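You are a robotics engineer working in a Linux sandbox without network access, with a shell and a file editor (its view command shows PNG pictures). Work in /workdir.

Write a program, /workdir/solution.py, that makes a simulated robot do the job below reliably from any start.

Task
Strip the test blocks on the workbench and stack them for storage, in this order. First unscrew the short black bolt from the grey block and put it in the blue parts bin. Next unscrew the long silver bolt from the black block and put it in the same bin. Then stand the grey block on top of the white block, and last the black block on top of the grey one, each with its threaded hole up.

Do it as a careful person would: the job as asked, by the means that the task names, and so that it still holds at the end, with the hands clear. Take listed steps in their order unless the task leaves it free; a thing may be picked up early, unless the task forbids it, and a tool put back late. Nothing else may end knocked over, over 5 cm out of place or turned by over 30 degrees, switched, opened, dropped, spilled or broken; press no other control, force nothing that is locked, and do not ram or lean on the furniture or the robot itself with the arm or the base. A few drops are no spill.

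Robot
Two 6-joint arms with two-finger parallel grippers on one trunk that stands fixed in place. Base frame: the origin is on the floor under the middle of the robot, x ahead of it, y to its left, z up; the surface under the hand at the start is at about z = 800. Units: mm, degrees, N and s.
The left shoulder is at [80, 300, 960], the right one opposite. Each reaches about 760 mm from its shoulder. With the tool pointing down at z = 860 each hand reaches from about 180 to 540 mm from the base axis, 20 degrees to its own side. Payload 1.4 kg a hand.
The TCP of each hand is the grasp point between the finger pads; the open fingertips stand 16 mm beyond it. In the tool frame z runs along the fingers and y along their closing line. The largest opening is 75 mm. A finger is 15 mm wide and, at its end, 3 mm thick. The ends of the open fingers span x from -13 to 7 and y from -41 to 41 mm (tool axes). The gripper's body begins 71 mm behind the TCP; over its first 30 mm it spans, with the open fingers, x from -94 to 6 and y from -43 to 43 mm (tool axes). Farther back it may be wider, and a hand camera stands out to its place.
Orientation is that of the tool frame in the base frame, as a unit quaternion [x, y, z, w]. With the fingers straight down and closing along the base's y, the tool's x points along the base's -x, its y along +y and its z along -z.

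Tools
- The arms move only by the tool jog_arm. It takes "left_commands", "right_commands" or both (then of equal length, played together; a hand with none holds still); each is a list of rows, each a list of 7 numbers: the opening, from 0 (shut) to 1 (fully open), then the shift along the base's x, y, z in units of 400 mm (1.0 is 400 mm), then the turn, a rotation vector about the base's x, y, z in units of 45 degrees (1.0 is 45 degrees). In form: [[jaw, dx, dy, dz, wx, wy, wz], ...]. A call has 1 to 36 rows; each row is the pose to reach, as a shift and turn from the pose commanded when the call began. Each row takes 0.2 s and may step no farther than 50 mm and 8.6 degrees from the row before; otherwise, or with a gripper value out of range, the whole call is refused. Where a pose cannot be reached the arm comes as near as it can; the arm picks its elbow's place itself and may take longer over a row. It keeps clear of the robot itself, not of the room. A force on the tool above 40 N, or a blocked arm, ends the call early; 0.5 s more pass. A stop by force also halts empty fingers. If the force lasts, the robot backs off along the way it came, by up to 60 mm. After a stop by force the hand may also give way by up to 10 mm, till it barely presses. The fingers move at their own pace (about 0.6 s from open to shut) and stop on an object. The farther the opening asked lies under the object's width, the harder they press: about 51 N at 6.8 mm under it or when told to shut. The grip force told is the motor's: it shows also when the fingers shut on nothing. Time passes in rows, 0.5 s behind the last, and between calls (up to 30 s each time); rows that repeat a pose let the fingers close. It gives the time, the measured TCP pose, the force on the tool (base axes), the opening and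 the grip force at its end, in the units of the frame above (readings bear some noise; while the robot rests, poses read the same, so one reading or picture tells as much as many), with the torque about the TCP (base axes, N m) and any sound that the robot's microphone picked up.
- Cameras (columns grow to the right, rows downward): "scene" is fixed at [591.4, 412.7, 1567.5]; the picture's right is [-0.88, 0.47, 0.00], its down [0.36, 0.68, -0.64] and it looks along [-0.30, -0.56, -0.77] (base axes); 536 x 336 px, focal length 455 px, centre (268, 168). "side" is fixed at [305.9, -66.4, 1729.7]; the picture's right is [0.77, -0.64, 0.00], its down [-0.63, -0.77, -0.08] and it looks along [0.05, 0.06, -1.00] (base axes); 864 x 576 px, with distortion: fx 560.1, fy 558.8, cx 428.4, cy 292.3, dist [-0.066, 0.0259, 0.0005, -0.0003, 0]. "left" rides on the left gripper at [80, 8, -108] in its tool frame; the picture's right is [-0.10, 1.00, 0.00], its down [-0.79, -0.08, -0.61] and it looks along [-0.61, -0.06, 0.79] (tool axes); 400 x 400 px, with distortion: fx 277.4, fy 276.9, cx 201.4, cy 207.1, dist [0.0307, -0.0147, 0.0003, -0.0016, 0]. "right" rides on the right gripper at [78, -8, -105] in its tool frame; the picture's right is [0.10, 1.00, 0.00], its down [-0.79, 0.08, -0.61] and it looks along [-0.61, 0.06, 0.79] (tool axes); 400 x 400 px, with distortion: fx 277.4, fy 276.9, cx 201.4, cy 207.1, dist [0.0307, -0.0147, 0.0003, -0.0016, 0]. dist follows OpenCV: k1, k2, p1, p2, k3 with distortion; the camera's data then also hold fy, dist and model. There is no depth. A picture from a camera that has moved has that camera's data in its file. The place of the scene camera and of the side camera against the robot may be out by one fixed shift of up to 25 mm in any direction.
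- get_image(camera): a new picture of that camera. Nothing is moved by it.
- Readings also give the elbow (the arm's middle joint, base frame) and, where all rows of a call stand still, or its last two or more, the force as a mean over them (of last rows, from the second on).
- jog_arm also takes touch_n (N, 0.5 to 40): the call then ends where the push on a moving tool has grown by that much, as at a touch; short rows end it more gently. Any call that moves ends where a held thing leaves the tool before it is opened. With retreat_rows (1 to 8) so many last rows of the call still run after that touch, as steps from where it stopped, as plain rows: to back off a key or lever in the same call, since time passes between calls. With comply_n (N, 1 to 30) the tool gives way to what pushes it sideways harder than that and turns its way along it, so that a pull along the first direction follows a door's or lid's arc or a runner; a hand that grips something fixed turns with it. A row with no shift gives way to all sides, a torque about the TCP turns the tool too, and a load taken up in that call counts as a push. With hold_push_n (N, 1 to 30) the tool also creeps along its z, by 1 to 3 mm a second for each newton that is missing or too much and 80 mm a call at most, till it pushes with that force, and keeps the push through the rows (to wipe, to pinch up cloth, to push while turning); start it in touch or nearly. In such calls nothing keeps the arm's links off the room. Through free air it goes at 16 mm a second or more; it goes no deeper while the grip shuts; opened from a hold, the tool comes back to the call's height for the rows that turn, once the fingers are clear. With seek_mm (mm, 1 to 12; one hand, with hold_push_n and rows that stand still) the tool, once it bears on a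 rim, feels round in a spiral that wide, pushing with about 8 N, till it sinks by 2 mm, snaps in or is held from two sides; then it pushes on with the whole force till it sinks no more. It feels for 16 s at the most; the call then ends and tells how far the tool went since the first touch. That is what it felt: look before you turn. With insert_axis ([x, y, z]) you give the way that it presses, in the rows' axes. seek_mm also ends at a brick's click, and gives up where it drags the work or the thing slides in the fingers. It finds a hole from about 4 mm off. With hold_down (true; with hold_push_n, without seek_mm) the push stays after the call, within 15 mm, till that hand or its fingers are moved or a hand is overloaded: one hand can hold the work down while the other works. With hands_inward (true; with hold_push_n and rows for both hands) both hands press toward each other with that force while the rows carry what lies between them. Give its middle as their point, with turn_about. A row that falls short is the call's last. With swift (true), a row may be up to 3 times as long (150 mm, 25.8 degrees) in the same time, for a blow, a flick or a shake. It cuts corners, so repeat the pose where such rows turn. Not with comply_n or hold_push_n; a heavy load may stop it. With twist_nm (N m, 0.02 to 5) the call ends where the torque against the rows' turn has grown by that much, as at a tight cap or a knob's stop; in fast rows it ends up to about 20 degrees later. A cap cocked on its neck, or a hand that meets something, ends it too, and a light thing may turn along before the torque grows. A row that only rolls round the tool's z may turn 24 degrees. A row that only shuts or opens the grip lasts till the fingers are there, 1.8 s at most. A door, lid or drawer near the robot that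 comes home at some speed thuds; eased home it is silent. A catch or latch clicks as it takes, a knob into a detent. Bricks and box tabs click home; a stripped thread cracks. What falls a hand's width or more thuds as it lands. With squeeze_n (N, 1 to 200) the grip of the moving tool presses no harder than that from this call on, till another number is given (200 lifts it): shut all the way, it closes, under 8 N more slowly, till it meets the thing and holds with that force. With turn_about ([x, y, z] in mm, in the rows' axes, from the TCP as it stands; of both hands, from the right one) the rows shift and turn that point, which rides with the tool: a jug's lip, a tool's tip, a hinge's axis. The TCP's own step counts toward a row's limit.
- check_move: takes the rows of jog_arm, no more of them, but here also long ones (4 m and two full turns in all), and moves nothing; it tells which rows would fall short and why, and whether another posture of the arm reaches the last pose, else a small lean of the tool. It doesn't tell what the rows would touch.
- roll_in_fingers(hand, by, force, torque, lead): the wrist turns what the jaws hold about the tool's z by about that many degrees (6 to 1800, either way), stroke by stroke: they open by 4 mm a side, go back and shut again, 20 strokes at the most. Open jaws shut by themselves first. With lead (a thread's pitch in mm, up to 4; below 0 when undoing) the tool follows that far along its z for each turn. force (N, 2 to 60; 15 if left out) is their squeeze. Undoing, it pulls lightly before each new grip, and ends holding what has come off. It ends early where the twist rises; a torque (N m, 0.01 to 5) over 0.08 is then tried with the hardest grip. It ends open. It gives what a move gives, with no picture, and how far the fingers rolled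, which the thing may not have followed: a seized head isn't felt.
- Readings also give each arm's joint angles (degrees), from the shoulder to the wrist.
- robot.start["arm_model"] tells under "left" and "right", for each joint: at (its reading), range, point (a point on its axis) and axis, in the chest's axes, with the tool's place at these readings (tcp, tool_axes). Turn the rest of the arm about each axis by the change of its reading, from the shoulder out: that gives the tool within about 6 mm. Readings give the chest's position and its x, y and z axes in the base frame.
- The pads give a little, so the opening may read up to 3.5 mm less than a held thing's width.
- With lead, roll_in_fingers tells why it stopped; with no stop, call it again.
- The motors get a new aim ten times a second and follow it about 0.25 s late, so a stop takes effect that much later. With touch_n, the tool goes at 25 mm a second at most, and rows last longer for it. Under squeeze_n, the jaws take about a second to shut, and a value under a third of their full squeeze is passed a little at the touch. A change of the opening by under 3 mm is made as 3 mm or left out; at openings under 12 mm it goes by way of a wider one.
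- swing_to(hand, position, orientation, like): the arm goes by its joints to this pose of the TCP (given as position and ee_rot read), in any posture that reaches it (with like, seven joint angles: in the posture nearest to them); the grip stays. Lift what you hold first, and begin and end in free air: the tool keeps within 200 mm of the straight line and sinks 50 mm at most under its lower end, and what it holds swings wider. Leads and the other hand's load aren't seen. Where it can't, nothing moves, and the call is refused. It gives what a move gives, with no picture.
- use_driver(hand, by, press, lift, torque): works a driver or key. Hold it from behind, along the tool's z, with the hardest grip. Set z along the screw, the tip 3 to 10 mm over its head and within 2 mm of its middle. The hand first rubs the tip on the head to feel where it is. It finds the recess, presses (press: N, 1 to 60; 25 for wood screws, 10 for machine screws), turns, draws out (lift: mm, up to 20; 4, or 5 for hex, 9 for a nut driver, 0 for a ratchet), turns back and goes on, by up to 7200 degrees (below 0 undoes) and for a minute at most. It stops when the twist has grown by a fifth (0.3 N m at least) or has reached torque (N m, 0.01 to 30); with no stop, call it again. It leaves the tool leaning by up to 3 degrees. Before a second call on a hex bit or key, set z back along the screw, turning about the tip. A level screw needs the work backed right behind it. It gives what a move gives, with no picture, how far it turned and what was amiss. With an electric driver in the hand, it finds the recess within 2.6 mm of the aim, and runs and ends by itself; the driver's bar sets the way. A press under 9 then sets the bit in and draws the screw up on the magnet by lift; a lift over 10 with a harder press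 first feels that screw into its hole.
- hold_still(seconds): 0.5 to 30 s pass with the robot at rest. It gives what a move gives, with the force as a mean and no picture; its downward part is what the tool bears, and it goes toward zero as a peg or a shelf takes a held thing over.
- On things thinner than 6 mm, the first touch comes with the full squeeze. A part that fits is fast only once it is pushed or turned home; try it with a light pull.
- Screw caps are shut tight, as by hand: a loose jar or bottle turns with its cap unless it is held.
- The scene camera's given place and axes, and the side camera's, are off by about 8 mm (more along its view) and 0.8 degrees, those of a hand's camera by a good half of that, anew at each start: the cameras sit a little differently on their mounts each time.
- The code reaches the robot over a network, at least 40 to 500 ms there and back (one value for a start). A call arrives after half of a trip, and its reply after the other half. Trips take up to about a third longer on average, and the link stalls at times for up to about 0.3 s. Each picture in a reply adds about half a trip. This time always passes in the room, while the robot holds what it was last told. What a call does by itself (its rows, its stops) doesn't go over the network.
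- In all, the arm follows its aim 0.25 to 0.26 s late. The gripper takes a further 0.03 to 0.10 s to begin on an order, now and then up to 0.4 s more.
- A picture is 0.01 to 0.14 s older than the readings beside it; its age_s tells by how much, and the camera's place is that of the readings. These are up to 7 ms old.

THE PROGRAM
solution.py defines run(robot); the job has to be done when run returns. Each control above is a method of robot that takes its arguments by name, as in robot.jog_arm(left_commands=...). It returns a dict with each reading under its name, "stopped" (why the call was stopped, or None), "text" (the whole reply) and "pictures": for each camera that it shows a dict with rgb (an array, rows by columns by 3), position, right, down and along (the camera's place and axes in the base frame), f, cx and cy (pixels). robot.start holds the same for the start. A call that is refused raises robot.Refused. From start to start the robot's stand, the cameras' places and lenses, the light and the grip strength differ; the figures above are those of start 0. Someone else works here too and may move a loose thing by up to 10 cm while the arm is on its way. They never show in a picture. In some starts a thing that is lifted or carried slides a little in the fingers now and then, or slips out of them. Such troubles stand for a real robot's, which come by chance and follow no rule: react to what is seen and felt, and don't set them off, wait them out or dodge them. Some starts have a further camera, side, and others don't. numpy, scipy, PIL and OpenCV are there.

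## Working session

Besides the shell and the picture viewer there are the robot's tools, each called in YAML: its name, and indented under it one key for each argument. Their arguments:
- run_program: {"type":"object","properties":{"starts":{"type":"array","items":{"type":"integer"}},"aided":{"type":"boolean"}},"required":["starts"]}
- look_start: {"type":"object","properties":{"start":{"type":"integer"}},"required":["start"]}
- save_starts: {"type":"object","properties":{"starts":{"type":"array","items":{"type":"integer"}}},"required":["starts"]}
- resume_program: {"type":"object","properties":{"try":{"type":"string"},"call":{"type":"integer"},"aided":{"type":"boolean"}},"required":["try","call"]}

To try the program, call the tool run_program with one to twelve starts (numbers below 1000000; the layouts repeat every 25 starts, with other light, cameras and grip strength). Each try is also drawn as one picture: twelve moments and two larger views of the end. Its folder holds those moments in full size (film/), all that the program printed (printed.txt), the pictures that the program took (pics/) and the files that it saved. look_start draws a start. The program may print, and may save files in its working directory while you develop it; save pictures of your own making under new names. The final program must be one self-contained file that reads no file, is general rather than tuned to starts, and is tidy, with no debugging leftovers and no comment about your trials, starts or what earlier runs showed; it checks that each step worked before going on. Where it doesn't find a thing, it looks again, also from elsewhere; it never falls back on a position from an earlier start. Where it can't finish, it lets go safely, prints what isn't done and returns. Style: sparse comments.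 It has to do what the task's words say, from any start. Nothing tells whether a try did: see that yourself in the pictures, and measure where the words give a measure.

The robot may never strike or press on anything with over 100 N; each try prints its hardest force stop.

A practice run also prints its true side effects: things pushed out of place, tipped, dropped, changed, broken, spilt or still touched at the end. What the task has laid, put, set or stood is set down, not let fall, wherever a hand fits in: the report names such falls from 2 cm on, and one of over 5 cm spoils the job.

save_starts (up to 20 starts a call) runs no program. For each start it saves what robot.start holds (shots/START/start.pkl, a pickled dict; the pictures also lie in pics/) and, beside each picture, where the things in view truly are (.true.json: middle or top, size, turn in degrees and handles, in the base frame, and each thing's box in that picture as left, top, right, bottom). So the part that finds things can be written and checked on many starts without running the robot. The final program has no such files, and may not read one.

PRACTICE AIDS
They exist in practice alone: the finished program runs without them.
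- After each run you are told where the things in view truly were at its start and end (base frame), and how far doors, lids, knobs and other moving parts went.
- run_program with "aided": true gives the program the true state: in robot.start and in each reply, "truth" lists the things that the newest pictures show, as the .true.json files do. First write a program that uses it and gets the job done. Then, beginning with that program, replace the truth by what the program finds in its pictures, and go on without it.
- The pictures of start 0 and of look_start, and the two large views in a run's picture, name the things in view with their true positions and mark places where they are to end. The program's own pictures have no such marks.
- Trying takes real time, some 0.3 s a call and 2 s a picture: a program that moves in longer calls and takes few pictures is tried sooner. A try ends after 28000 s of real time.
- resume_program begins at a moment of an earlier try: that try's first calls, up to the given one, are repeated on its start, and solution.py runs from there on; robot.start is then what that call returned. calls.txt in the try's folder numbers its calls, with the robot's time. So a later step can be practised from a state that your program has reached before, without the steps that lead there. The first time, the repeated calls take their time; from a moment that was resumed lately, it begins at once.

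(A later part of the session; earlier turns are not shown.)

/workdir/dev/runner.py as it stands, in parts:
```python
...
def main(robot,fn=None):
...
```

View /workdir/m.png

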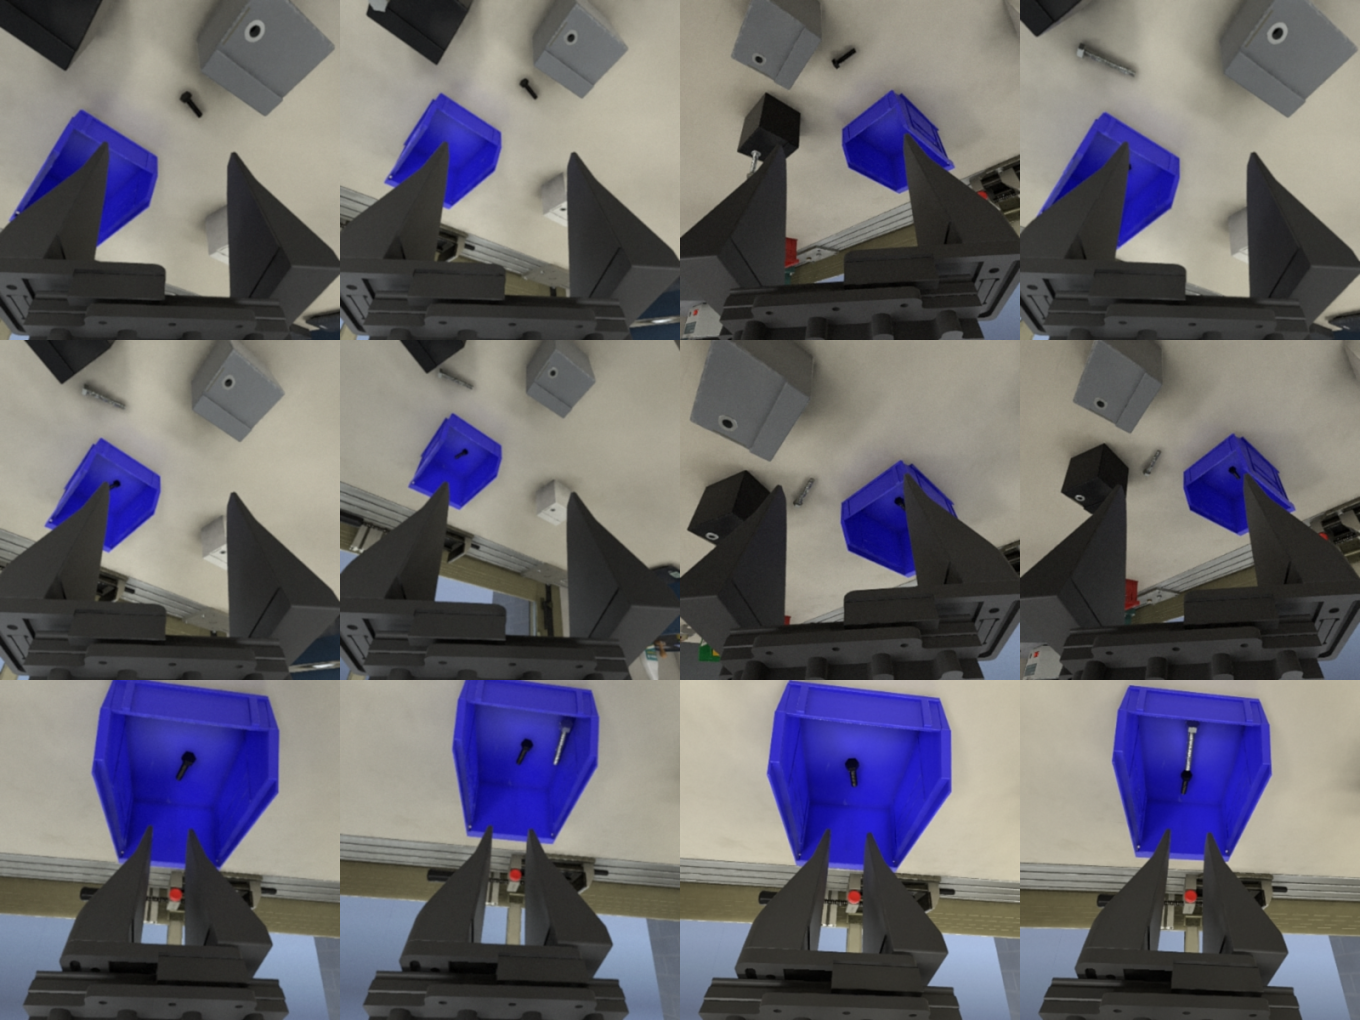

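```bash
cd /workdir && cat > solution.py <<'EOF'
import sys; sys.path.insert(0,'/workdir/dev'); import runner
def run(robot): runner.main(robot)
EOF
ls dev; wc -l dev/p_*.py; cat dev/runner.py; cat dev/p_geom.py
```

```text
__pycache__
ds.py
ds_011_start2.pkl
ds_011_start3.pkl
nt.sh
old_job1.py
old_see1.py
p_geom.py
p_hand.py
p_job.py
p_see.py
resume.txt
runner.py
showv.py
t1.py
t10.py
t11.py
t12.py
t13.py
t14.py
t15.py
t2.py
t3.py
t4.py
t5.py
t6.py
t7.py
t8.py
t9.py
t_tip.py
util.py
  234 dev/p_geom.py
  200 dev/p_hand.py
  706 dev/p_job.py
  315 dev/p_see.py
 1455 total
import sys,pickle,time,traceback,os
import numpy as np
import p_job,p_hand
np.set_printoptions(suppress=True,precision=1,linewidth=200,legacy='1.25')
def short(t): return f"{t['name'][:5]}{np.round(t['centre']).astype(int).tolist()}y{t['yaw']:.0f}t{t['tilt']:.0f}".replace(' ','')
def main(robot,fn=None):
    out=open('notes.txt','w'); views=[]; st={'n':0,'rig':None,'T':[]}; t0=time.time()
    def fmt(x):
        if isinstance(x,(float,np.floating)): return f'{x:.2f}'
        if isinstance(x,str) and x=='TRUE':
            h=min(st['rig'].hands,key=lambda h:h.pose[2,3]).pose[:3,3]
            return ' '.join(short(t) for t in st['T'] if np.linalg.norm(np.subtract(t['centre'],h)[:2])<60)
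        return str(x).replace('np.float64','').replace('array','')
    def note(*a):
        if a and a[0]=='CHECKPOINT':
            job=a[1]; job.rig.robot=None; pickle.dump(job,open(f"job_{st['n']}.pkl",'wb')); job.rig.robot=robot; a=a[:1]
        print(f"[{st['n']} {st['rig'].state['clock'] if st['rig'] else 0:.0f}s v{len(views)-1}]",*map(fmt,a),file=out,flush=True)
    p_job.note=note
    call=p_hand.Rig.call; last={}
    def mycall(self,tool,**kw):
        st['n']+=1; st['rig']=self
        r=call(self,tool,**kw)
        if r.get('stopped'): note('STOP',r['stopped'])
        for k in r:
            if 'sound' in k or 'heard' in k: note('EXTRA',k,r[k])
        if 'truth' in r:
            T=[t for t in r['truth'] if t['name'][:4] in('test','shor','long','part')]
            st['T']=T; old=last.get('T',[])
            new=[t for t in T if not any(t['name']==o['name'] and np.linalg.norm(np.subtract(t['centre'],o['centre']))<25 and abs(t['tilt']-o['tilt'])<25 for o in old)]
            if new: note('TRUTH',*map(short,new))
            last['T']=[t if t in new else min(old,key=lambda o:(o['name']!=t['name'])*1e3+np.linalg.norm(np.subtract(t['centre'],o['centre']))) for t in T]
        return r
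    p_hand.Rig.call=mycall
    look=p_hand.Hand.look
    def mylook(self,*a,**k):
        v=look(self,*a,**k); views.append(dict(n=st['n'],hand=self.name,T=v.T.copy(),tool=v.tool.copy(),K=v.K,dist=v.dist,opening=self.opening,free=np.packbits(v.free),rgb=v.rgb.astype('u1'),truth=self.rig.state.get('truth'))); return v
    p_hand.Hand.look=mylook
    try:
        job=None
        if 'arm_model' not in robot.start or robot.start['clock']>1:
            path=open('/workdir/dev/resume.txt').read().strip()
            job=pickle.load(open(path,'rb')); job.rig.robot=robot; st['n']=int(path.split('_')[-1][:-4]); st['rig']=job.rig
            note('resumed',path,robot.start['clock'],job.rig.state['clock'])
        (fn or p_job.run)(robot,job)
    except Exception:
        note(traceback.format_exc()); print(traceback.format_exc()[-150:])
    finally:
        note('real time',time.time()-t0); pickle.dump(views,open('views.pkl','wb'))
import cv2
import numpy as np
from scipy import ndimage
from scipy.optimize import least_squares
from scipy.spatial.transform import Rotation

TABLE = 800.0
BLOCK = np.array([55.7, 61.7, 67.0])
STEP = np.array([12.0, 2.6])  # the top is lower by the second number on the hole's side of this x
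HOLE = np.array([-8.0, -18.0])
BOLTS = {"grey": (30.0, 18.0), "black": (49.0, 37.0)}  # length, and head above the block when screwed in
PITCH = 1.25
BIN_SIDE = np.array([[-63, 47, 0], [-69, 51, 37], [-55, 52, 72], [66, 51, 73], [45, 53, 0], [-40, 53, 0]], float)
BIN_HULL = np.r_[BIN_SIDE, BIN_SIDE * [1, -1, 1]]
BIN_FLOOR = 5.0
WORK_AREA = (np.array([495.0, 0.0]), np.array([225.0, 400.0]))  # middle and half size
FULL = 75.0
FINGERTIPS = np.array([[6.0, -39.25, 16.0], [6.0, 39.25, 16.0]])
UP = np.array([0.0, 0.0, 1.0])
DOWN = np.diag([-1.0, 1.0, -1.0])


def rot(v):
    return Rotation.from_rotvec(np.asarray(v, float), degrees=True).as_matrix()


def rotvec(R):
    return Rotation.from_matrix(R).as_rotvec(degrees=True)


def pose(R=np.eye(3), p=(0, 0, 0)):
    T = np.eye(4)
    T[:3, :3], T[:3, 3] = R, p
    return T


def inv(T):
    return pose(T[:3, :3].T, -T[:3, :3].T @ T[:3, 3])


def apply(T, points):
    return np.asarray(points, float) @ T[:3, :3].T + T[:3, 3]


def shifted(T, d):
    return pose(T[:3, :3], T[:3, 3] + d)


def standing(x, y, yaw, z=TABLE):
    return pose(rot([0, 0, yaw]), [x, y, z])


def tool_at(p, heading, tilt, roll=0.0):
    """Tool pose with the fingers leaning from straight down toward heading."""
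    return pose(rot([0, 0, heading]) @ rot([0, -tilt, 0]) @ DOWN @ rot([0, 0, roll]), p)


def backed(T, distance):
    return shifted(T, -distance * T[:3, 2])


def leaning(axis):
    """The shortest turn that takes the vertical to axis."""
    w = np.cross(UP, axis)
    return rot(w / (norm(w) + 1e-12) * angle(UP, axis))


def yaw_of(T):
    return np.degrees(np.arctan2(T[1, 0], T[0, 0]))


def wrap(a, period=360.0):
    return (a + period / 2) % period - period / 2


def norm(v):
    return float(np.linalg.norm(v))


def limited(v, most):
    return v * min(1, most / (norm(v) + 1e-9))


def angle(a, b):
    return np.degrees(np.arccos(np.clip(a @ b / norm(a) / norm(b), -1, 1)))


class Chain:
    """Kinematics of one arm: base yaw, three pitch joints, wrist yaw and roll."""

    def __init__(self, model, chest):
        use = [i for i, a in enumerate(model["axis"]) if norm(a) > 0.5]
        self.use = use
        self.at = np.array(model["at"])[use]
        self.limits = np.array(model["range"])[use]
        self.points = np.array(model["point"])[use] + chest
        self.axes = np.array([np.array(model["axis"][i]) / norm(model["axis"][i]) for i in use])
        axes = Rotation.from_matrix(np.array(model["tool_axes"]).T).as_matrix()
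        self.home = pose(axes, np.array(model["tcp"]) + chest)
        P, A = self.points, self.axes
        self.wrist = P[5] + A[5] * ((P[4] - P[5]) @ A[5])
        self.wrist_in_tool = apply(inv(self.home), self.wrist)
        self.out = np.cross(A[1], UP)
        self.links = [np.array([d @ self.out, d[2]]) for d in (P[2] - P[1], P[3] - P[2], self.wrist - P[3])]

    def frames(self, q):
        T, out = np.eye(4), []
        for p, a, d in zip(self.points, self.axes, np.asarray(q) - self.at):
            R = cv2.Rodrigues(a * np.radians(d))[0]
            T = T @ pose(R, p - R @ p)
            out.append(T)
        return out

    def forward(self, q):
        return self.frames(q)[-1] @ self.home

    def inverse(self, T):
        """Joint angles for the tool pose T with the elbow up, or None if out of reach."""
        P, A = self.points, self.axes
        w = apply(T, self.wrist_in_tool) - P[0]
        turn = np.degrees(np.arctan2(w[1], w[0]) - np.arctan2(self.out[1], self.out[0]))
        back = cv2.Rodrigues(UP * np.radians(-turn))[0]
        w, z = back @ w + P[0] - P[1], back @ T[:3, 2]
        z0 = self.home[:3, 2]
        heading = lambda v: np.arctan2(v[0], v[1])
        pitch = heading((z @ self.out, z[2])) - heading((z0 @ self.out, z0[2]))
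        pitch = wrap(pitch, 2 * np.pi)
        l1, l2, l3 = (norm(v) for v in self.links)
        h1, h2, h3 = (heading(v) for v in self.links)
        goal = np.array([w @ self.out - l3 * np.sin(h3 + pitch), w[2] - l3 * np.cos(h3 + pitch)])
        d = norm(goal)
        if not abs(l1 - l2) + 1 < d < l1 + l2 - 0.5:
            return None
        upper = heading(goal) - np.arccos((l1 * l1 + d * d - l2 * l2) / (2 * l1 * d)) - h1
        fore = heading(goal) + np.arccos((l2 * l2 + d * d - l1 * l1) / (2 * l2 * d)) - h2
        side = np.sign(np.cross(A[4], z0) @ A[1]) * (np.arcsin(np.clip(z @ A[1], -1, 1)) - np.arcsin(z0 @ A[1]))
        q = self.at + np.r_[turn * A[0, 2], np.degrees([upper, fore - upper, pitch - fore, side]), 0]
        x = self.forward(q)[:3, 0]
        q[5] += np.degrees(np.arctan2(np.cross(x, T[:3, 0]) @ T[:3, 2], x @ T[:3, 0])) * np.sign(A[5] @ z0)
        return q

    def margin(self, q):
        """Degrees to the nearest joint limit; the stretched elbow counts as one."""
        if q is None:
            return -90.0
        bend = np.degrees(np.arctan2(*self.links[1]) - np.arctan2(*self.links[0])) + q[2] - self.at[2]
        return float(min((q - self.limits[:, 0]).min(), (self.limits[:, 1] - q).min(), bend - 10))


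class View:
    """One picture with its camera; T takes camera axes to the base frame."""

    def __init__(self, pic):
        self.rgb = pic["rgb"].astype(np.float32)
        self.smooth = cv2.GaussianBlur(self.rgb / max(np.percentile(self.rgb, 70), 20.0), (0, 0), 0.7).astype(np.float32)
        self.h, self.w = self.rgb.shape[:2]
        self.K = np.array([[pic["f"], 0, pic["cx"]], [0, pic.get("fy", pic["f"]), pic["cy"]], [0, 0, 1.0]])
        self.dist = np.asarray(pic.get("dist", np.zeros(5)), float)
        axes = Rotation.from_matrix(np.c_[pic["right"], pic["down"], pic["along"]]).as_matrix()
        self.T = pose(axes, pic["position"])
        self.free = np.ones((self.h, self.w), np.uint8)
        self.tool = None

    def project(self, points):
        c = apply(inv(self.T), points)
        z = np.maximum(c[..., 2], 5.0)
        x, y = np.clip(c[..., 0] / z, -1.6, 1.6), np.clip(c[..., 1] / z, -1.6, 1.6)
        k1, k2, p1, p2, k3 = self.dist
        r2 = x * x + y * y
        s = 1 + r2 * (k1 + r2 * (k2 + r2 * k3))
        u = x * s + 2 * p1 * x * y + p2 * (r2 + 2 * x * x)
        v = y * s + p1 * (r2 + 2 * y * y) + 2 * p2 * x * y
        return np.stack([u * self.K[0, 0] + self.K[0, 2], v * self.K[1, 1] + self.K[1, 2]], -1)

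    def rays(self, uv):
        n = cv2.undistortPoints(np.asarray(uv, float).reshape(-1, 1, 2), self.K, self.dist)[:, 0]
        return np.c_[n, np.ones(len(n))] @ self.T[:3, :3].T

    def on_level(self, uv, z):
        d = self.rays(uv)
        return self.T[:3, 3] + d * ((z - self.T[2, 3]) / np.minimum(d[:, 2], -1e-3))[:, None]

    def sample(self, image, uv, mode=cv2.INTER_LINEAR):
        flat = np.asarray(uv, np.float32).reshape(-1, 2)
        pad = np.concatenate([flat, np.zeros((-len(flat) % 512, 2), np.float32)]).reshape(-1, 512, 2)
        out = cv2.remap(image, pad, None, mode, borderMode=cv2.BORDER_CONSTANT)
        return out.reshape(-1, *image.shape[2:])[:len(flat)].reshape(*uv.shape[:-1], *image.shape[2:])

    def outline(self, points, grow=0):
        mask = np.zeros((self.h, self.w), np.uint8)
        hull = cv2.convexHull(np.round(self.project(points) * 16).astype(np.int32))
        cv2.fillConvexPoly(mask, hull, 1, shift=4)
        return resized(mask, grow)

    def hide(self, points, grow=3):
        self.free &= 1 - self.outline(points, grow)


def resized(mask, by):
    if by == 0:
        return mask
    kernel = cv2.getStructuringElement(cv2.MORPH_ELLIPSE, (2 * abs(by) + 1,) * 2)
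    return (cv2.dilate if by > 0 else cv2.erode)(mask, kernel)


def find_fingertip(gray, uv, r=26, up=4):
    u0, v0 = int(uv[0]) - r, int(uv[1]) - r
    big = cv2.resize(gray[v0:v0 + 2 * r + 12, u0:u0 + 2 * r], None, fx=up, fy=up, interpolation=cv2.INTER_CUBIC)
    dark, light = np.percentile(big, [3, 70])
    _, labels, stats, _ = cv2.connectedComponentsWithStats((big < (dark + light) / 2).astype(np.uint8))
    if len(stats) < 2 or dark > 0.7 * light:
        return None
    k = 1 + np.argmax(stats[1:, 4])
    top = stats[k, 1]
    end = labels[top + up:top + 4 * up] == k
    if top == 0 or len(end) < 3 * up or not 5 < end[2 * up].sum() / up < 10.5:
        return None
    return np.array([u0 + (np.nonzero(end)[1].mean() + 0.5) / up - 0.5, v0 + top / up - 0.5])


def calibrate_mount(view, gray, mount):
    """The camera's pose in the tool frame, corrected by where it sees the open fingertips."""
    view.T = mount
    seen = [find_fingertip(gray, uv) for uv in view.project(FINGERTIPS)]
    if any(uv is None for uv in seen):
        return None
    moved = lambda x: pose(rot(x[3:]) @ mount[:3, :3], mount[:3, 3] + x[:3])

    def misfit(x):
        view.T = moved(x)
        return np.r_[(view.project(FINGERTIPS) - seen).ravel() / 0.3, x[:3] / 3.0, x[3:] / 0.3]

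    fit = least_squares(misfit, np.zeros(6))
    return moved(fit.x) if fit.cost < 20 else None
```

```bash
cd /workdir && cat dev/p_hand.py; cat dev/nt.sh; cat dev/showv.py; cat dev/ds.py
```

```text
from p_geom import *
import functools
from scipy.spatial import ConvexHull


class Trouble(Exception):
    pass


class Hand:
    def __init__(self, rig, name):
        self.rig, self.name = rig, name
        self.sign = 1 if name == "left" else -1
        self.chain = Chain(rig.state["arm_model"][name], np.array(rig.state["chest position"]))
        self.jaw = self.opening
        self.nominal = inv(self.pose) @ View(rig.state["pictures"][name]).T
        self.mount = self.nominal
        self.load = None  # points of what it holds, in the tool frame
        self.width = 0.0

    def read(self, key):
        return self.rig.state[f"{self.name}_{key}"]

    @property
    def pose(self):
        return pose(Rotation.from_quat(self.read("ee_rot")).as_matrix(), self.read("position"))

    @property
    def joints(self):
        return np.array(self.read("joint angles"))[self.chain.use]

    @property
    def opening(self):
        return float(self.read("opening"))

    def margin(self, T):
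        return self.chain.margin(self.chain.inverse(T))

    @property
    def holds(self):
        return self.load is not None and self.opening > max(3.5, self.width - 8)

    def play(self, origin, path, **options):
        """Send the poses of path as rows relative to origin."""
        for i in range(0, len(path), 36):
            part = path[i:i + 36]
            rows = [[float(np.clip(self.jaw / FULL, 0, 1)), *((T[:3, 3] - origin[:3, 3]) / 400).tolist(),
                     *(rotvec(T[:3, :3] @ origin[:3, :3].T) / 45).tolist()] for T in part]
            reply = self.rig.call("jog_arm", **{self.name + "_commands": rows}, **options)
            if reply["stopped"]:
                raise Trouble(reply["stopped"])
            if self.load is not None and not self.holds:
                raise Trouble(f"the {self.name} hand has lost what it held")
            origin = part[-1]

    def follow(self, curve, step, turn, **options):
        """Run along curve(s), s from 0 to 1, easing in and out."""
        origin = curve(0.0)
        for n in range(1, 400):
            s = np.arange(1, n + 1) / n
            path = [curve(t) for t in 0.5 * s + 0.25 * (1 - np.cos(np.pi * s))]
            worst = max(max(norm(b[:3, 3] - a[:3, 3]) / step, norm(rotvec(b[:3, :3] @ a[:3, :3].T)) / turn)
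                        for a, b in zip([origin] + path, path))
            if worst <= 1:
                return self.play(origin, path, **options)

    def line(self, T, step=25.0, turn=7.0, **options):
        A = self.pose
        d, w = T[:3, 3] - A[:3, 3], rotvec(T[:3, :3] @ A[:3, :3].T)
        return self.follow(lambda s: pose(rot(w * s) @ A[:3, :3], A[:3, 3] + d * s), step, turn, **options)

    def sweep(self, route, step=40.0, turn=8.0):
        """Go through the joint angles in route."""
        route = np.array([self.joints, *route])
        way = np.r_[0, np.cumsum(np.linalg.norm(np.diff(route, axis=0) * [1, 1, 1, 0.6, 0.6, 0.5], axis=1) + 1e-3)]
        return self.follow(lambda s: self.chain.forward([np.interp(s * way[-1], way, q) for q in route.T]), step, turn)

    def settle(self, T, tol=1.2, tries=3):
        """Work off what the soft joints leave undone."""
        unanswered = np.zeros(3)
        for _ in range(tries):
            A = self.pose
            if norm(T[:3, 3] - A[:3, 3]) < tol and norm(rotvec(T[:3, :3] @ A[:3, :3].T)) < 1.0:
                break
            self.line(T)
            unanswered += T[:3, 3] - self.pose[:3, 3]
            if norm(unanswered) > 24:
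                raise Trouble(f"the {self.name} hand is held up")

    def move(self, T, step=20.0, tol=1.2, tries=3):
        self.line(T, step)
        self.settle(T, tol, tries)

    def lower(self, most, step=4.0):
        """Sink until the hand or its load rests on something; returns whether it does."""
        top, lags = self.pose[:3, 3], [0.0, 0.0]
        while top[2] - self.pose[2, 3] < most:
            aside = limited(0.7 * (top - self.pose[:3, 3])[:2], 3.0)
            self.line(shifted(self.pose, [*aside, -step]), step / 2)
            lags.append(step * (len(lags) - 1) - (top[2] - self.pose[2, 3]))
            if lags[-1] > 13 and lags[-1] - lags[-3] > 1.3 * step:
                return True
        return False

    def grip(self, width, **options):
        self.jaw = width
        self.play(np.eye(4), [np.eye(4)] * 2, **options)

    def take(self, points):
        self.load, self.width = points, self.opening

    def release(self, width=FULL):
        self.load = None
        self.grip(width)

    def heading(self, p):
        d = np.asarray(p)[:2] - self.chain.points[0][:2]
        return np.degrees(np.arctan2(d[1], d[0]))

    def outline(self):
        """Convex pieces that cover the whole arm, in the base frame."""
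        frames = self.chain.frames(self.joints)
        joints = [apply(frames[i], self.chain.points[i]) for i in (1, 2, 3)]
        cube = box_points([-45] * 3, [45] * 3)
        links = [np.r_[a + cube, b + cube] for a, b in zip(joints, joints[1:])]
        return links + [apply(self.pose, part) for part in gripper_parts(self.opening) + WRIST_PARTS]

    def look(self):
        view = View(self.rig.call("get_image", camera=self.name)["pictures"][self.name])
        view.tool = view.T @ inv(self.nominal)
        view.T = view.tool @ self.mount
        for part in gripper_parts(self.opening):
            view.hide(apply(view.tool, part))
        for other in self.rig.hands:
            for part in other.outline() if other is not self else []:
                if apply(inv(view.T), part)[:, 2].min() > 20:
                    view.hide(part, 8)
        return view


def box_points(lo, hi):
    return np.array([[x, y, z] for x in (lo[0], hi[0]) for y in (lo[1], hi[1]) for z in (lo[2], hi[2])], float)


def gripper_parts(opening):
    """Convex pieces of the gripper in the tool frame: two fingers and the body."""
    finger = np.array([[7, 0, 16], [7, 4, 16], [-6, 0, 16], [-6, 4, 16], [7, 14, -18], [7, 25, -38], [7, 26, -70],
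                       [7, 0, -70], [-50, 0, -28], [-50, 25, -38], [-60, 0, -70], [-60, 26, -70]], float)
    finger[:, 1] += opening / 2
    return [finger, finger * [1, -1, 1], box_points([-94, -64, -100], [12, 64, -64])]


WRIST_PARTS = [box_points([-94, -40, -260], [0, 40, -100]), box_points([-130, -35, -205], [-94, 35, -130]),
               np.r_[box_points([62, -26, -128], [98, 26, -90]), box_points([0, -8, -150], [1, 8, -130])]]


@functools.lru_cache(None)
def gripper_cloud(opening):
    """Points on the surface of the gripper, wrist and camera, in the tool frame."""
    points = []
    for i, part in enumerate(gripper_parts(opening) + WRIST_PARTS):
        pitch = 8.0 if i < 2 else 14.0
        mix = np.array([[a, b, 10 - a - b] for a in range(11) for b in range(11 - a)]) / 10
        dense = (mix @ part[ConvexHull(part).simplices]).reshape(-1, 3)
        points += [part, dense[np.unique(np.round(dense / pitch), axis=0, return_index=True)[1]]]
    return np.concatenate(points)


def clearance(points, boxes, bench=True):
    """Least distance from the points to the bench and to the boxes, each (pose, low corner, high corner)."""
    least = points[:, 2].min() - TABLE if bench else 1000.0
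    low = points[points[:, 2] < 1060]
    for T, lo, hi in boxes if len(low) else []:
        p = (low - T[:3, 3]) @ T[:3, :3]
        d = np.maximum(lo - p, p - hi)
        least = min(least, (np.linalg.norm(np.maximum(d, 0), axis=1) + np.minimum(d.max(1), 0)).min())
    return least


class Rig:
    def __init__(self, robot):
        self.robot, self.state = robot, dict(robot.start)
        self.hands = [Hand(self, "left"), Hand(self, "right")]

    def call(self, tool, **arguments):
        try:
            reply = getattr(self.robot, tool)(**arguments)
        except self.robot.Refused as why:
            raise Trouble(str(why)) from None
        self.state.update({k: v for k, v in reply.items() if k != "pictures"})
        return reply

    def fixed_views(self):
        for camera in ("side", "scene"):
            if camera in self.state["pictures"]:
                view = View(self.call("get_image", camera=camera)["pictures"][camera])
                for hand in self.hands:
                    for part in hand.outline():
                        view.hide(part, 6)
                yield view
#!/bin/bash
# nt.sh run [from to]: notes without the routine lines
grep -v "follow\|\] go \|stroke\|CHECKPOINT\|mount\|drops" /workdir/runs/$1/notes.txt | awk -v a=${2:-0} -v b=${3:-99999} '{n=substr($1,2)+0; if(n>=a&&n<=b||substr($1,1,1)!="[")print}' | cut -c1-${4:-170}
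import sys,pickle,numpy as np,cv2
def show(run,idx,cols=4,size=320,out='/workdir/m.png'):
    V=pickle.load(open(f'/workdir/runs/{run}/views.pkl','rb')); ims=[]
    for i in idx:
        im=cv2.resize(V[i]['rgb'][...,::-1].copy(),(size,size),interpolation=cv2.INTER_AREA)
        cv2.putText(im,f"v{i} n{V[i]['n']} o{V[i]['opening']:.1f}",(3,14),0,0.5,(0,255,255),1); ims.append(im)
    while len(ims)%cols: ims.append(np.zeros_like(ims[0]))
    cv2.imwrite(out,np.vstack([np.hstack(ims[i:i+cols]) for i in range(0,len(ims),cols)]))
if __name__=='__main__':
    idx=[int(a) for a in sys.argv[2:]]; show(sys.argv[1],idx,min(4,len(idx)))
import pickle,numpy as np,cv2
from p_see import *
def mkview(d):
    T=d['T']; K=d['K']
    v=View(dict(rgb=d['rgb'],f=K[0,0],fy=K[1,1],cx=K[0,2],cy=K[1,2],dist=d['dist'],right=T[:3,0],down=T[:3,1],along=T[:3,2],position=T[:3,3]))
    v.free=np.unpackbits(d['free'])[:v.h*v.w].reshape(v.h,v.w).copy(); v.tool=d['tool']; return v
def views(run): return pickle.load(open(f'/workdir/runs/{run}/views.pkl','rb'))
def tpose(t): return standing(t['centre'][0],t['centre'][1],t['yaw']+90,t['centre'][2]-33.6)
def draw(v,Ts,size=400):
    im=cv2.resize(v.rgb.astype('u1')[...,::-1].copy(),(v.w*2,v.h*2))
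    for T in Ts:
        uv=v.project(block_points(T))*2+0.5
        for a,b,_ in EDGES: cv2.line(im,tuple(np.round(uv[a]*16).astype(int)),tuple(np.round(uv[b]*16).astype(int)),(0,255,0),1,cv2.LINE_AA,4)
        cv2.circle(im,tuple(np.round(v.project(apply(T,[*HOLE,65]))*2).astype(int)),3,(0,0,255),1)
    return cv2.resize(im,(size,size*v.h//v.w),interpolation=cv2.INTER_AREA)
def sheet(ims,cols=4,out='/workdir/m.png'):
    ims=list(ims)
    while len(ims)%cols: ims.append(np.zeros_like(ims[0]))
    cv2.imwrite(out,np.vstack([np.hstack(ims[i:i+cols]) for i in range(0,len(ims),cols)]))
```

```bash
cd /workdir && cat dev/p_see.py
```

```text
from p_hand import *

CORNERS = box_points([-0.5, -0.5, 0], [0.5, 0.5, 1])
EDGES = [(i, i | b, [(k, (i >> (2 - k)) & 1) for k in range(3) if 4 >> k != b])
         for i in range(8) for b in (1, 2, 4) if not i & b]
MIDDLE = np.array([0, 0, BLOCK[2] / 2])
TURNS = Rotation.create_group("O").as_matrix().round()
TONES = {"black": (0.0, 0.43), "grey": (0.43, 0.92), "white": (0.92, 3.0)}


def block_points(T, grow=0.0):
    return apply(T, CORNERS * (BLOCK + 2 * grow) - [0, 0, grow])


def middle(T):
    return apply(T, MIDDLE)


def top_corners(T):
    points = block_points(T)
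    return points[np.argsort(points[:, 2])[4:]]


def rested(T, z=TABLE):
    """The block's pose set level on its lowest face, at height z."""
    k = np.abs(T[2, :3]).argmax()
    R = leaning(T[:3, k] * np.sign(T[2, k])).T @ T[:3, :3]
    return pose(R, [*middle(T)[:2], z + BLOCK[k] / 2] - R @ MIDDLE)


def turned(T, R):
    """The block turned about its middle by R, in its own axes."""
    return T @ pose(R, MIDDLE - R @ MIDDLE)


def yawed(T, turn):
    """The block turned about the vertical through its middle."""
    return turned(T, rot(turn * T[2, :3]))


def upright(T):
    return T[2, 2] > 0.9


def faces_seen(eye, size):
    """For an eye in the block's frame: seen[..., axis, side]."""
    return np.stack([eye < CORNERS[0] * size, eye > CORNERS[7] * size], -1)


def edge_field(view, bins=12):
    """How clearly an edge of each direction runs near each pixel, from 0 to 1."""
    if not hasattr(view, "field"):
        tone = np.log(view.smooth + 0.25)
        sharp = cv2.GaussianBlur(tone, (0, 0), 0.8) - cv2.GaussianBlur(tone, (0, 0), 4.0)
        gx, gy = cv2.Sobel(sharp, cv2.CV_32F, 1, 0) / 8, cv2.Sobel(sharp, cv2.CV_32F, 0, 1) / 8
        xx, xy, yy = (cv2.GaussianBlur((a * b).mean(2), (0, 0), 1.0) for a, b in ((gx, gx), (gx, gy), (gy, gy)))
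        noise = np.sqrt(np.median((xx + yy)[view.free > 0]))
        layers = []
        for a in np.arange(bins) * np.pi / bins:
            c, s = np.cos(a), np.sin(a)
            across, along = s * s * xx - 2 * c * s * xy + c * c * yy, c * c * xx + 2 * c * s * xy + s * s * yy
            r = np.maximum(np.sqrt(np.abs(across)) - 2.0 * np.sqrt(np.abs(along)), 0)
            layers.append(cv2.GaussianBlur((r / (r + 2 * noise)).astype(np.float32), (0, 0), 1.2))
        view.field = np.stack(layers, -1)
    return view.field


def search_blocks(view, centre, reach, z=TABLE, count=10):
    """Upright block poses near centre whose outline lies on the picture's edges, best first."""
    field, eye = edge_field(view), view.T[:3, 3]
    size = np.array([BLOCK[:2].mean(), BLOCK[:2].mean(), BLOCK[2]])
    step = float(np.clip(2.5 * (eye[2] - z) / view.K[0, 0], 3.0, 5.0))
    gx, gy = np.meshgrid(*(np.arange(c - r, c + r + 1, step) for c, r in zip(centre[:2], np.broadcast_to(reach, 2))))
    spots = np.stack([gx, gy, np.full_like(gx, z)], -1).reshape(-1, 3)
    live = np.nonzero(view.sample(resized(view.free, 12), view.project(spots + [0, 0, 40]), cv2.INTER_NEAREST))[0]
    best, best_yaw = np.zeros(len(spots)), np.zeros(len(spots))
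    along = (np.arange(5)[:, None] + 0.5) / 5
    for yaw in np.arange(0, 90, 7.5) if len(live) else []:
        R = rot([0, 0, yaw])
        uv = view.project(spots[live, None] + (CORNERS * size) @ R.T)
        seen = faces_seen((eye - spots[live]) @ R, size)
        total, shown, full = np.zeros((3, len(live)))
        for a, b, (f, g) in EDGES:
            faces = seen[:, f[0], f[1]].astype(int) + seen[:, g[0], g[1]]
            d = uv[:, b] - uv[:, a]
            weight = np.array([0, 1, 0.5])[faces] * np.hypot(*d.T)
            k = np.round(np.arctan2(d[:, 1], d[:, 0]) / np.pi * field.shape[2]).astype(int) % field.shape[2]
            p = np.round(uv[:, None, a] + along * d[:, None]).astype(int)
            u, v = np.clip(p[..., 0], 0, view.w - 1), np.clip(p[..., 1], 0, view.h - 1)
            free = view.free[v, u] * (u == p[..., 0]) * (v == p[..., 1])
            total += weight * (field[v, u, k[:, None]] * free).mean(1)
            shown += weight * free.mean(1)
            full += weight
        score = total / (0.7 * shown + 0.3 * full + 1e-6)
        better = score > best[live]
        best[live[better]], best_yaw[live[better]] = score[better], yaw
    grid = best.reshape(gx.shape)
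    peaks = np.nonzero(((grid == ndimage.maximum_filter(grid, int(20 / step) | 1)) & (grid > 0.15)).ravel())[0]
    return [standing(*spots[i, :2], best_yaw[i], z) for i in peaks[np.argsort(-best[peaks])][:count]]


GAMMA = 2.2


def steepness(profile):
    slope = profile[:, 2:] - profile[:, :-2]
    slope = slope - 0.8 * ndimage.median_filter(slope, (1, 17, 1), mode="nearest")
    return np.sqrt((slope ** 2).mean(2))


def measure_edges(view, T, reach):
    """For pieces of the block's visible edges: 3D middle, picture normal, matched place and strength."""
    seen = faces_seen(apply(inv(T), view.T[:3, 3]), BLOCK)
    corners, points, kinds = CORNERS * BLOCK, [], []
    for a, b, (f, g) in EDGES:
        faces = int(seen[f]) + int(seen[g])
        if faces and norm(np.diff(view.project(apply(T, corners[[a, b]])), axis=0)) > 10:
            t = np.linspace(0.08, 0.92, 28).reshape(4, 7, 1)
            points.append(corners[a] + t * (corners[b] - corners[a]))
            kinds += [faces] * 4
    points, kinds = np.concatenate(points), np.array(kinds)
    points[..., 2] -= STEP[1] * points[..., 2] / BLOCK[2] * (points[:, 3:4, 0] < STEP[0])
    uv = view.project(apply(T, points))
    d = uv[:, -1] - uv[:, 0]
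    length = np.linalg.norm(d, axis=1) + 1e-6
    normal = np.c_[-d[:, 1], d[:, 0]] / length[:, None]
    offsets = np.arange(-reach - 4, reach + 4.01, 0.5)
    grid = uv[:, :, None] + offsets[:, None] * normal[:, None, None]
    near = np.abs(offsets) <= min(reach, 3) + 1
    free = view.sample(view.free, grid[:, :, near], cv2.INTER_NEAREST).min(2).astype(np.float32)
    profile = (view.sample(view.smooth, grid) * free[..., None, None]).sum(1) / (free.sum(1)[:, None, None] + 1e-6)
    strength, exact = steepness(np.log(profile + 0.25)), steepness(profile ** GAMMA)
    offsets, rows = offsets[1:-1], np.arange(len(points))
    peak = (strength == ndimage.maximum_filter1d(strength, 3, axis=1)) & (np.abs(offsets) <= reach)
    liking = peak * strength / (strength + 0.03) * np.exp(-0.5 * (offsets / (1.2 * reach)) ** 2)
    i = np.clip(liking.argmax(1), 3, len(offsets) - 4)
    step = strength[rows, i]
    i = i - 2 + exact[rows[:, None], i[:, None] + np.arange(-2, 3)].argmax(1)
    lo, mid, hi = exact[rows, i - 1], exact[rows, i], exact[rows, i + 1]
    shift = offsets[i] + np.clip(0.25 * (hi - lo) / np.maximum(2 * mid - lo - hi, 1e-9), -0.5, 0.5)
    clear = step ** 2 / (step ** 2 + 0.012 ** 2) * (liking.max(1) > 0)
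    weight = np.where(kinds == 1, 1.0, 0.4) * np.sqrt(length)
    return points[:, 3], normal, uv[:, 3] + shift[:, None] * normal, clear, weight * (free.sum(1) >= 4), weight


def fit_block(view, T, level=None, reaches=(6, 4, 2.5, 2), loose=(3.5, 12.0, 90.0)):
    """Refine a block's pose on its edges; it is drawn to the tilt, height and yaw of level."""
    level = T if level is None else level
    for reach in reaches:
        points, normal, target, clear, weight, whole = measure_edges(view, T, reach)
        trust = clear * weight / whole.mean()

        def moved(x):
            R = cv2.Rodrigues(np.radians(x[3:]))[0] @ T[:3, :3]
            return pose(R, middle(T) + x[:3] - R @ MIDDLE)

        def misfit(x):
            M = moved(x)
            R = M[:3, :3] @ level[:3, :3].T
            return np.r_[((view.project(apply(M, points)) - target) * normal).sum(1), np.degrees(R[:2, 2]) / loose[0],
                         (middle(M) - middle(level))[2] / loose[1], wrap(yaw_of(R), 90) / loose[2]]

        r0 = misfit(np.zeros(6))
        J = np.stack([(misfit(0.05 * e) - r0) / 0.05 for e in np.eye(6)], 1)
        x = np.zeros(6)
        for scale in np.geomspace(reach, max(0.5, reach / 5), 6):
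            w = np.r_[trust / (1 + ((r0 + J @ x)[:-4] / scale) ** 2) / 0.6 ** 2, np.ones(4)]
            x = -np.linalg.solve(J.T @ (w[:, None] * J) + 1e-3 * np.eye(6), J.T @ (w * r0))
        r, T = (r0 + J @ x), moved(x)
    match = (clear * weight * np.exp(-0.5 * (r[:-4] / 0.8) ** 2)).sum()
    score = match / (0.75 * weight.sum() + 0.25 * whole.sum()) - 0.01 * (r[-4:] ** 2).sum()
    return Sighting(T, score, weight.sum() / whole.sum())


class Sighting:
    def __init__(self, T, score, shown):
        self.T, self.score, self.shown = T, score, shown
        self.tone, self.hole = None, 0.0

    def looks(self, name):
        return self.tone is not None and TONES[name][0] <= self.tone < TONES[name][1]


def block_tone(view, T):
    """Brightness of the block's top against the bench around it; None if it isn't plain and colourless."""
    top = view.outline(top_corners(T), -1) & view.free
    body = view.outline(block_points(T))
    size = int(np.sqrt(body.sum()) / 2) + 3
    ring = resized(body, size) & (1 - resized(body, 2)) & view.free & (1 - blue_mask(view))
    if top.sum() < 30 or ring.sum() < 30 or (blue_mask(view) & body).sum() > 0.3 * body.sum():
        return None
    gray = view.rgb.mean(2)
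    colour = np.median(view.rgb[top > 0], 0)
    if np.ptp(colour) > 0.4 * colour.max() + 12:
        return None
    return float(np.median(gray[top > 0]) / np.percentile(gray[ring > 0], 65))


def blue_mask(view):
    if not hasattr(view, "blue"):
        r, g, b = cv2.split(cv2.GaussianBlur(view.rgb, (0, 0), 0.8))
        view.blue = ((b > 1.55 * g + 8) & (b > 1.4 * r + 8)).astype(np.uint8)
    return view.blue


def sight_blocks(view, centre, reach, z=TABLE, count=8, tumbled=False):
    """Blocks near centre that rest at height z, best first, each turned as its shape and hole show."""
    found = []
    for guess in search_blocks(view, centre, reach, z, count):
        best = max((fit_block(view, guess @ standing(0, 0, turn, 0)) for turn in (0, 90)), key=lambda s: s.score)
        if best.score < 0.3 or any(norm(middle(best.T) - middle(s.T)) < 15 for s in found):
            continue
        level = rested(best.T, z)
        best = max([best] + [fit_block(view, slid(view, best.T, d), level) for d in (-0.04, 0.04)], key=lambda s: s.score)
        start = best.T
        best = best_turn(view, start, z, TURNS[TURNS[:, 2, 2] == 1])
        best.tone = block_tone(view, best.T)
        if best.tone is not None and tumbled and best.hole < 0.1:
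            tone, best = best.tone, best_turn(view, start, z, TURNS)
            best.tone = tone
        if best.tone is not None:
            found.append(best)
    found.sort(key=lambda s: -s.score)
    return [s for i, s in enumerate(found) if all(norm(middle(s.T) - middle(o.T)) > 45 for o in found[:i])]


def best_turn(view, T, z, turns):
    fits = [fit_block(view, turned(T, R), rested(turned(T, R), z), (5, 3, 2)) for R in turns]
    for seen in fits:
        faces_eye = angle(seen.T[:3, 2], view.T[:3, 3] - apply(seen.T, [0, 0, BLOCK[2]])) < 78
        seen.hole = hole_contrast(view, seen.T) if faces_eye else 0.0
        seen.liking = seen.score + (1.5 * (min(seen.hole, 0.2) - 0.07) if faces_eye else 0)
    return max(fits, key=lambda s: s.liking)


def slid(view, T, share):
    """The pose set level and moved along the line of sight by a share of its distance."""
    level = rested(T)
    return shifted(level, middle(T) + share * (middle(T) - view.T[:3, 3]) - middle(level))


def ring_points(radius, z, at=HOLE, n=12):
    a = np.arange(n) * 2 * np.pi / n
    return np.c_[at[0] + radius * np.cos(a), at[1] + radius * np.sin(a), np.full(n, z)]


def hole_contrast(view, T):
    """How much the threaded insert's place stands out from the rest of the block's top."""
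    gray = np.log(view.smooth.mean(2) + 0.25)
    top = view.outline(apply(T, CORNERS[1::2] * BLOCK), -1) & view.free
    disc = view.outline(apply(T, ring_points(6.0, BLOCK[2] - STEP[1]))) & view.free
    if disc.sum() < 8 or top.sum() < 30:
        return 0.0
    return float(np.abs(gray[disc > 0] - np.median(gray[top > 0])).mean())


def blue_patch(view):
    """The blue pixels that lie over the work area."""
    count, labels, stats, middles = cv2.connectedComponentsWithStats(resized(resized(blue_mask(view) & view.free, 1), -1))
    spots = view.on_level(np.nan_to_num(middles), TABLE + 35)[:, :2]
    area = stats[:, 4] * (np.abs(spots - WORK_AREA[0]) < WORK_AREA[1]).all(1) * (np.arange(count) > 0)
    if area.max() < 300:
        return None
    keep = (area > 0.03 * area.max()) & (np.linalg.norm(spots - spots[area.argmax()], axis=1) < 170)
    return keep[labels].astype(np.uint8)


def outside_hull(view, model, points):
    uv = view.project(model)
    a = uv[cv2.convexHull(uv.astype(np.float32), returnPoints=False)[:, 0]]
    d = np.roll(a, -1, 0) - a
    normal = np.c_[d[:, 1], -d[:, 0]] / (np.linalg.norm(d, axis=1)[:, None] + 1e-9)
    return ((points[:, None] - a) * normal).sum(2).max(1) + 0.5


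def sight_bin(view, yaws=range(0, 360, 45)):
    """The bin's pose from the outline of its blue patch; its low lip faces its -x."""
    patch = blue_patch(view)
    if patch is None:
        return None
    points = np.concatenate(cv2.findContours(patch, cv2.RETR_EXTERNAL, cv2.CHAIN_APPROX_NONE)[0])[:, 0]
    inner = cv2.erode(view.free, np.ones((7, 7), np.uint8), borderValue=0)
    points = points[inner[points[:, 1], points[:, 0]] > 0]
    if len(points) < 50:
        return None
    points = points[::max(1, len(points) // 120)].astype(float)
    x, y, _ = view.on_level(points.mean(0), TABLE + 35)[0]
    placed = lambda p: pose(rot([p[4], p[5], 0]) @ rot([0, 0, p[3]]), p[:3])

    def misfit(p, scale):
        d = outside_hull(view, apply(placed(p), BIN_HULL), points)
        s = np.where(d > 0, 3 * scale, scale)
        return np.r_[0.6 * np.sign(d) * s * np.sqrt(np.log1p((d / s) ** 2)), (p[2] - TABLE) / 10, p[4:] / 2.0]

    found = []
    for yaw in yaws:
        p = np.array([x, y, TABLE, yaw, 0, 0])
        for scale in (5.0, 1.2):
            p = least_squares(misfit, p, args=(scale,), x_scale=[3, 3, 3, 3, 1, 1], max_nfev=20, ftol=1e-4).x
        hull = apply(placed(p), BIN_HULL)
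        body = view.outline(hull)
        overlap = (body & patch).sum() / (((body & view.free) | patch).sum() + 1.0)
        on_edge = np.exp(-0.5 * (outside_hull(view, hull, points) / 1.5) ** 2).mean()
        shown = (body & view.free).sum() / (cv2.contourArea(cv2.convexHull(view.project(hull).astype(np.float32))) + 1)
        found.append(Sighting(placed(p), overlap * on_edge, shown))
    return max(found, key=lambda s: s.score)


def track_block(view, T, level, loose=(2.0, 8.0, 20.0), reach=9.0):
    """Refit a block that is expected within some millimetres of T."""
    right, down = view.T[:3, 0], view.T[:3, 1]
    starts = [T] + [shifted(T, reach * 0.7 * d) for d in (right, -right, down, -down)]
    fits = [fit_block(view, S, level, (9, 6, 4, 2.5, 2), loose) for S in starts]
    best = max(fits, key=lambda s: s.score)
    return max([best, fit_block(view, best.T, level, (4, 2.5, 2), loose)], key=lambda s: s.score)
```

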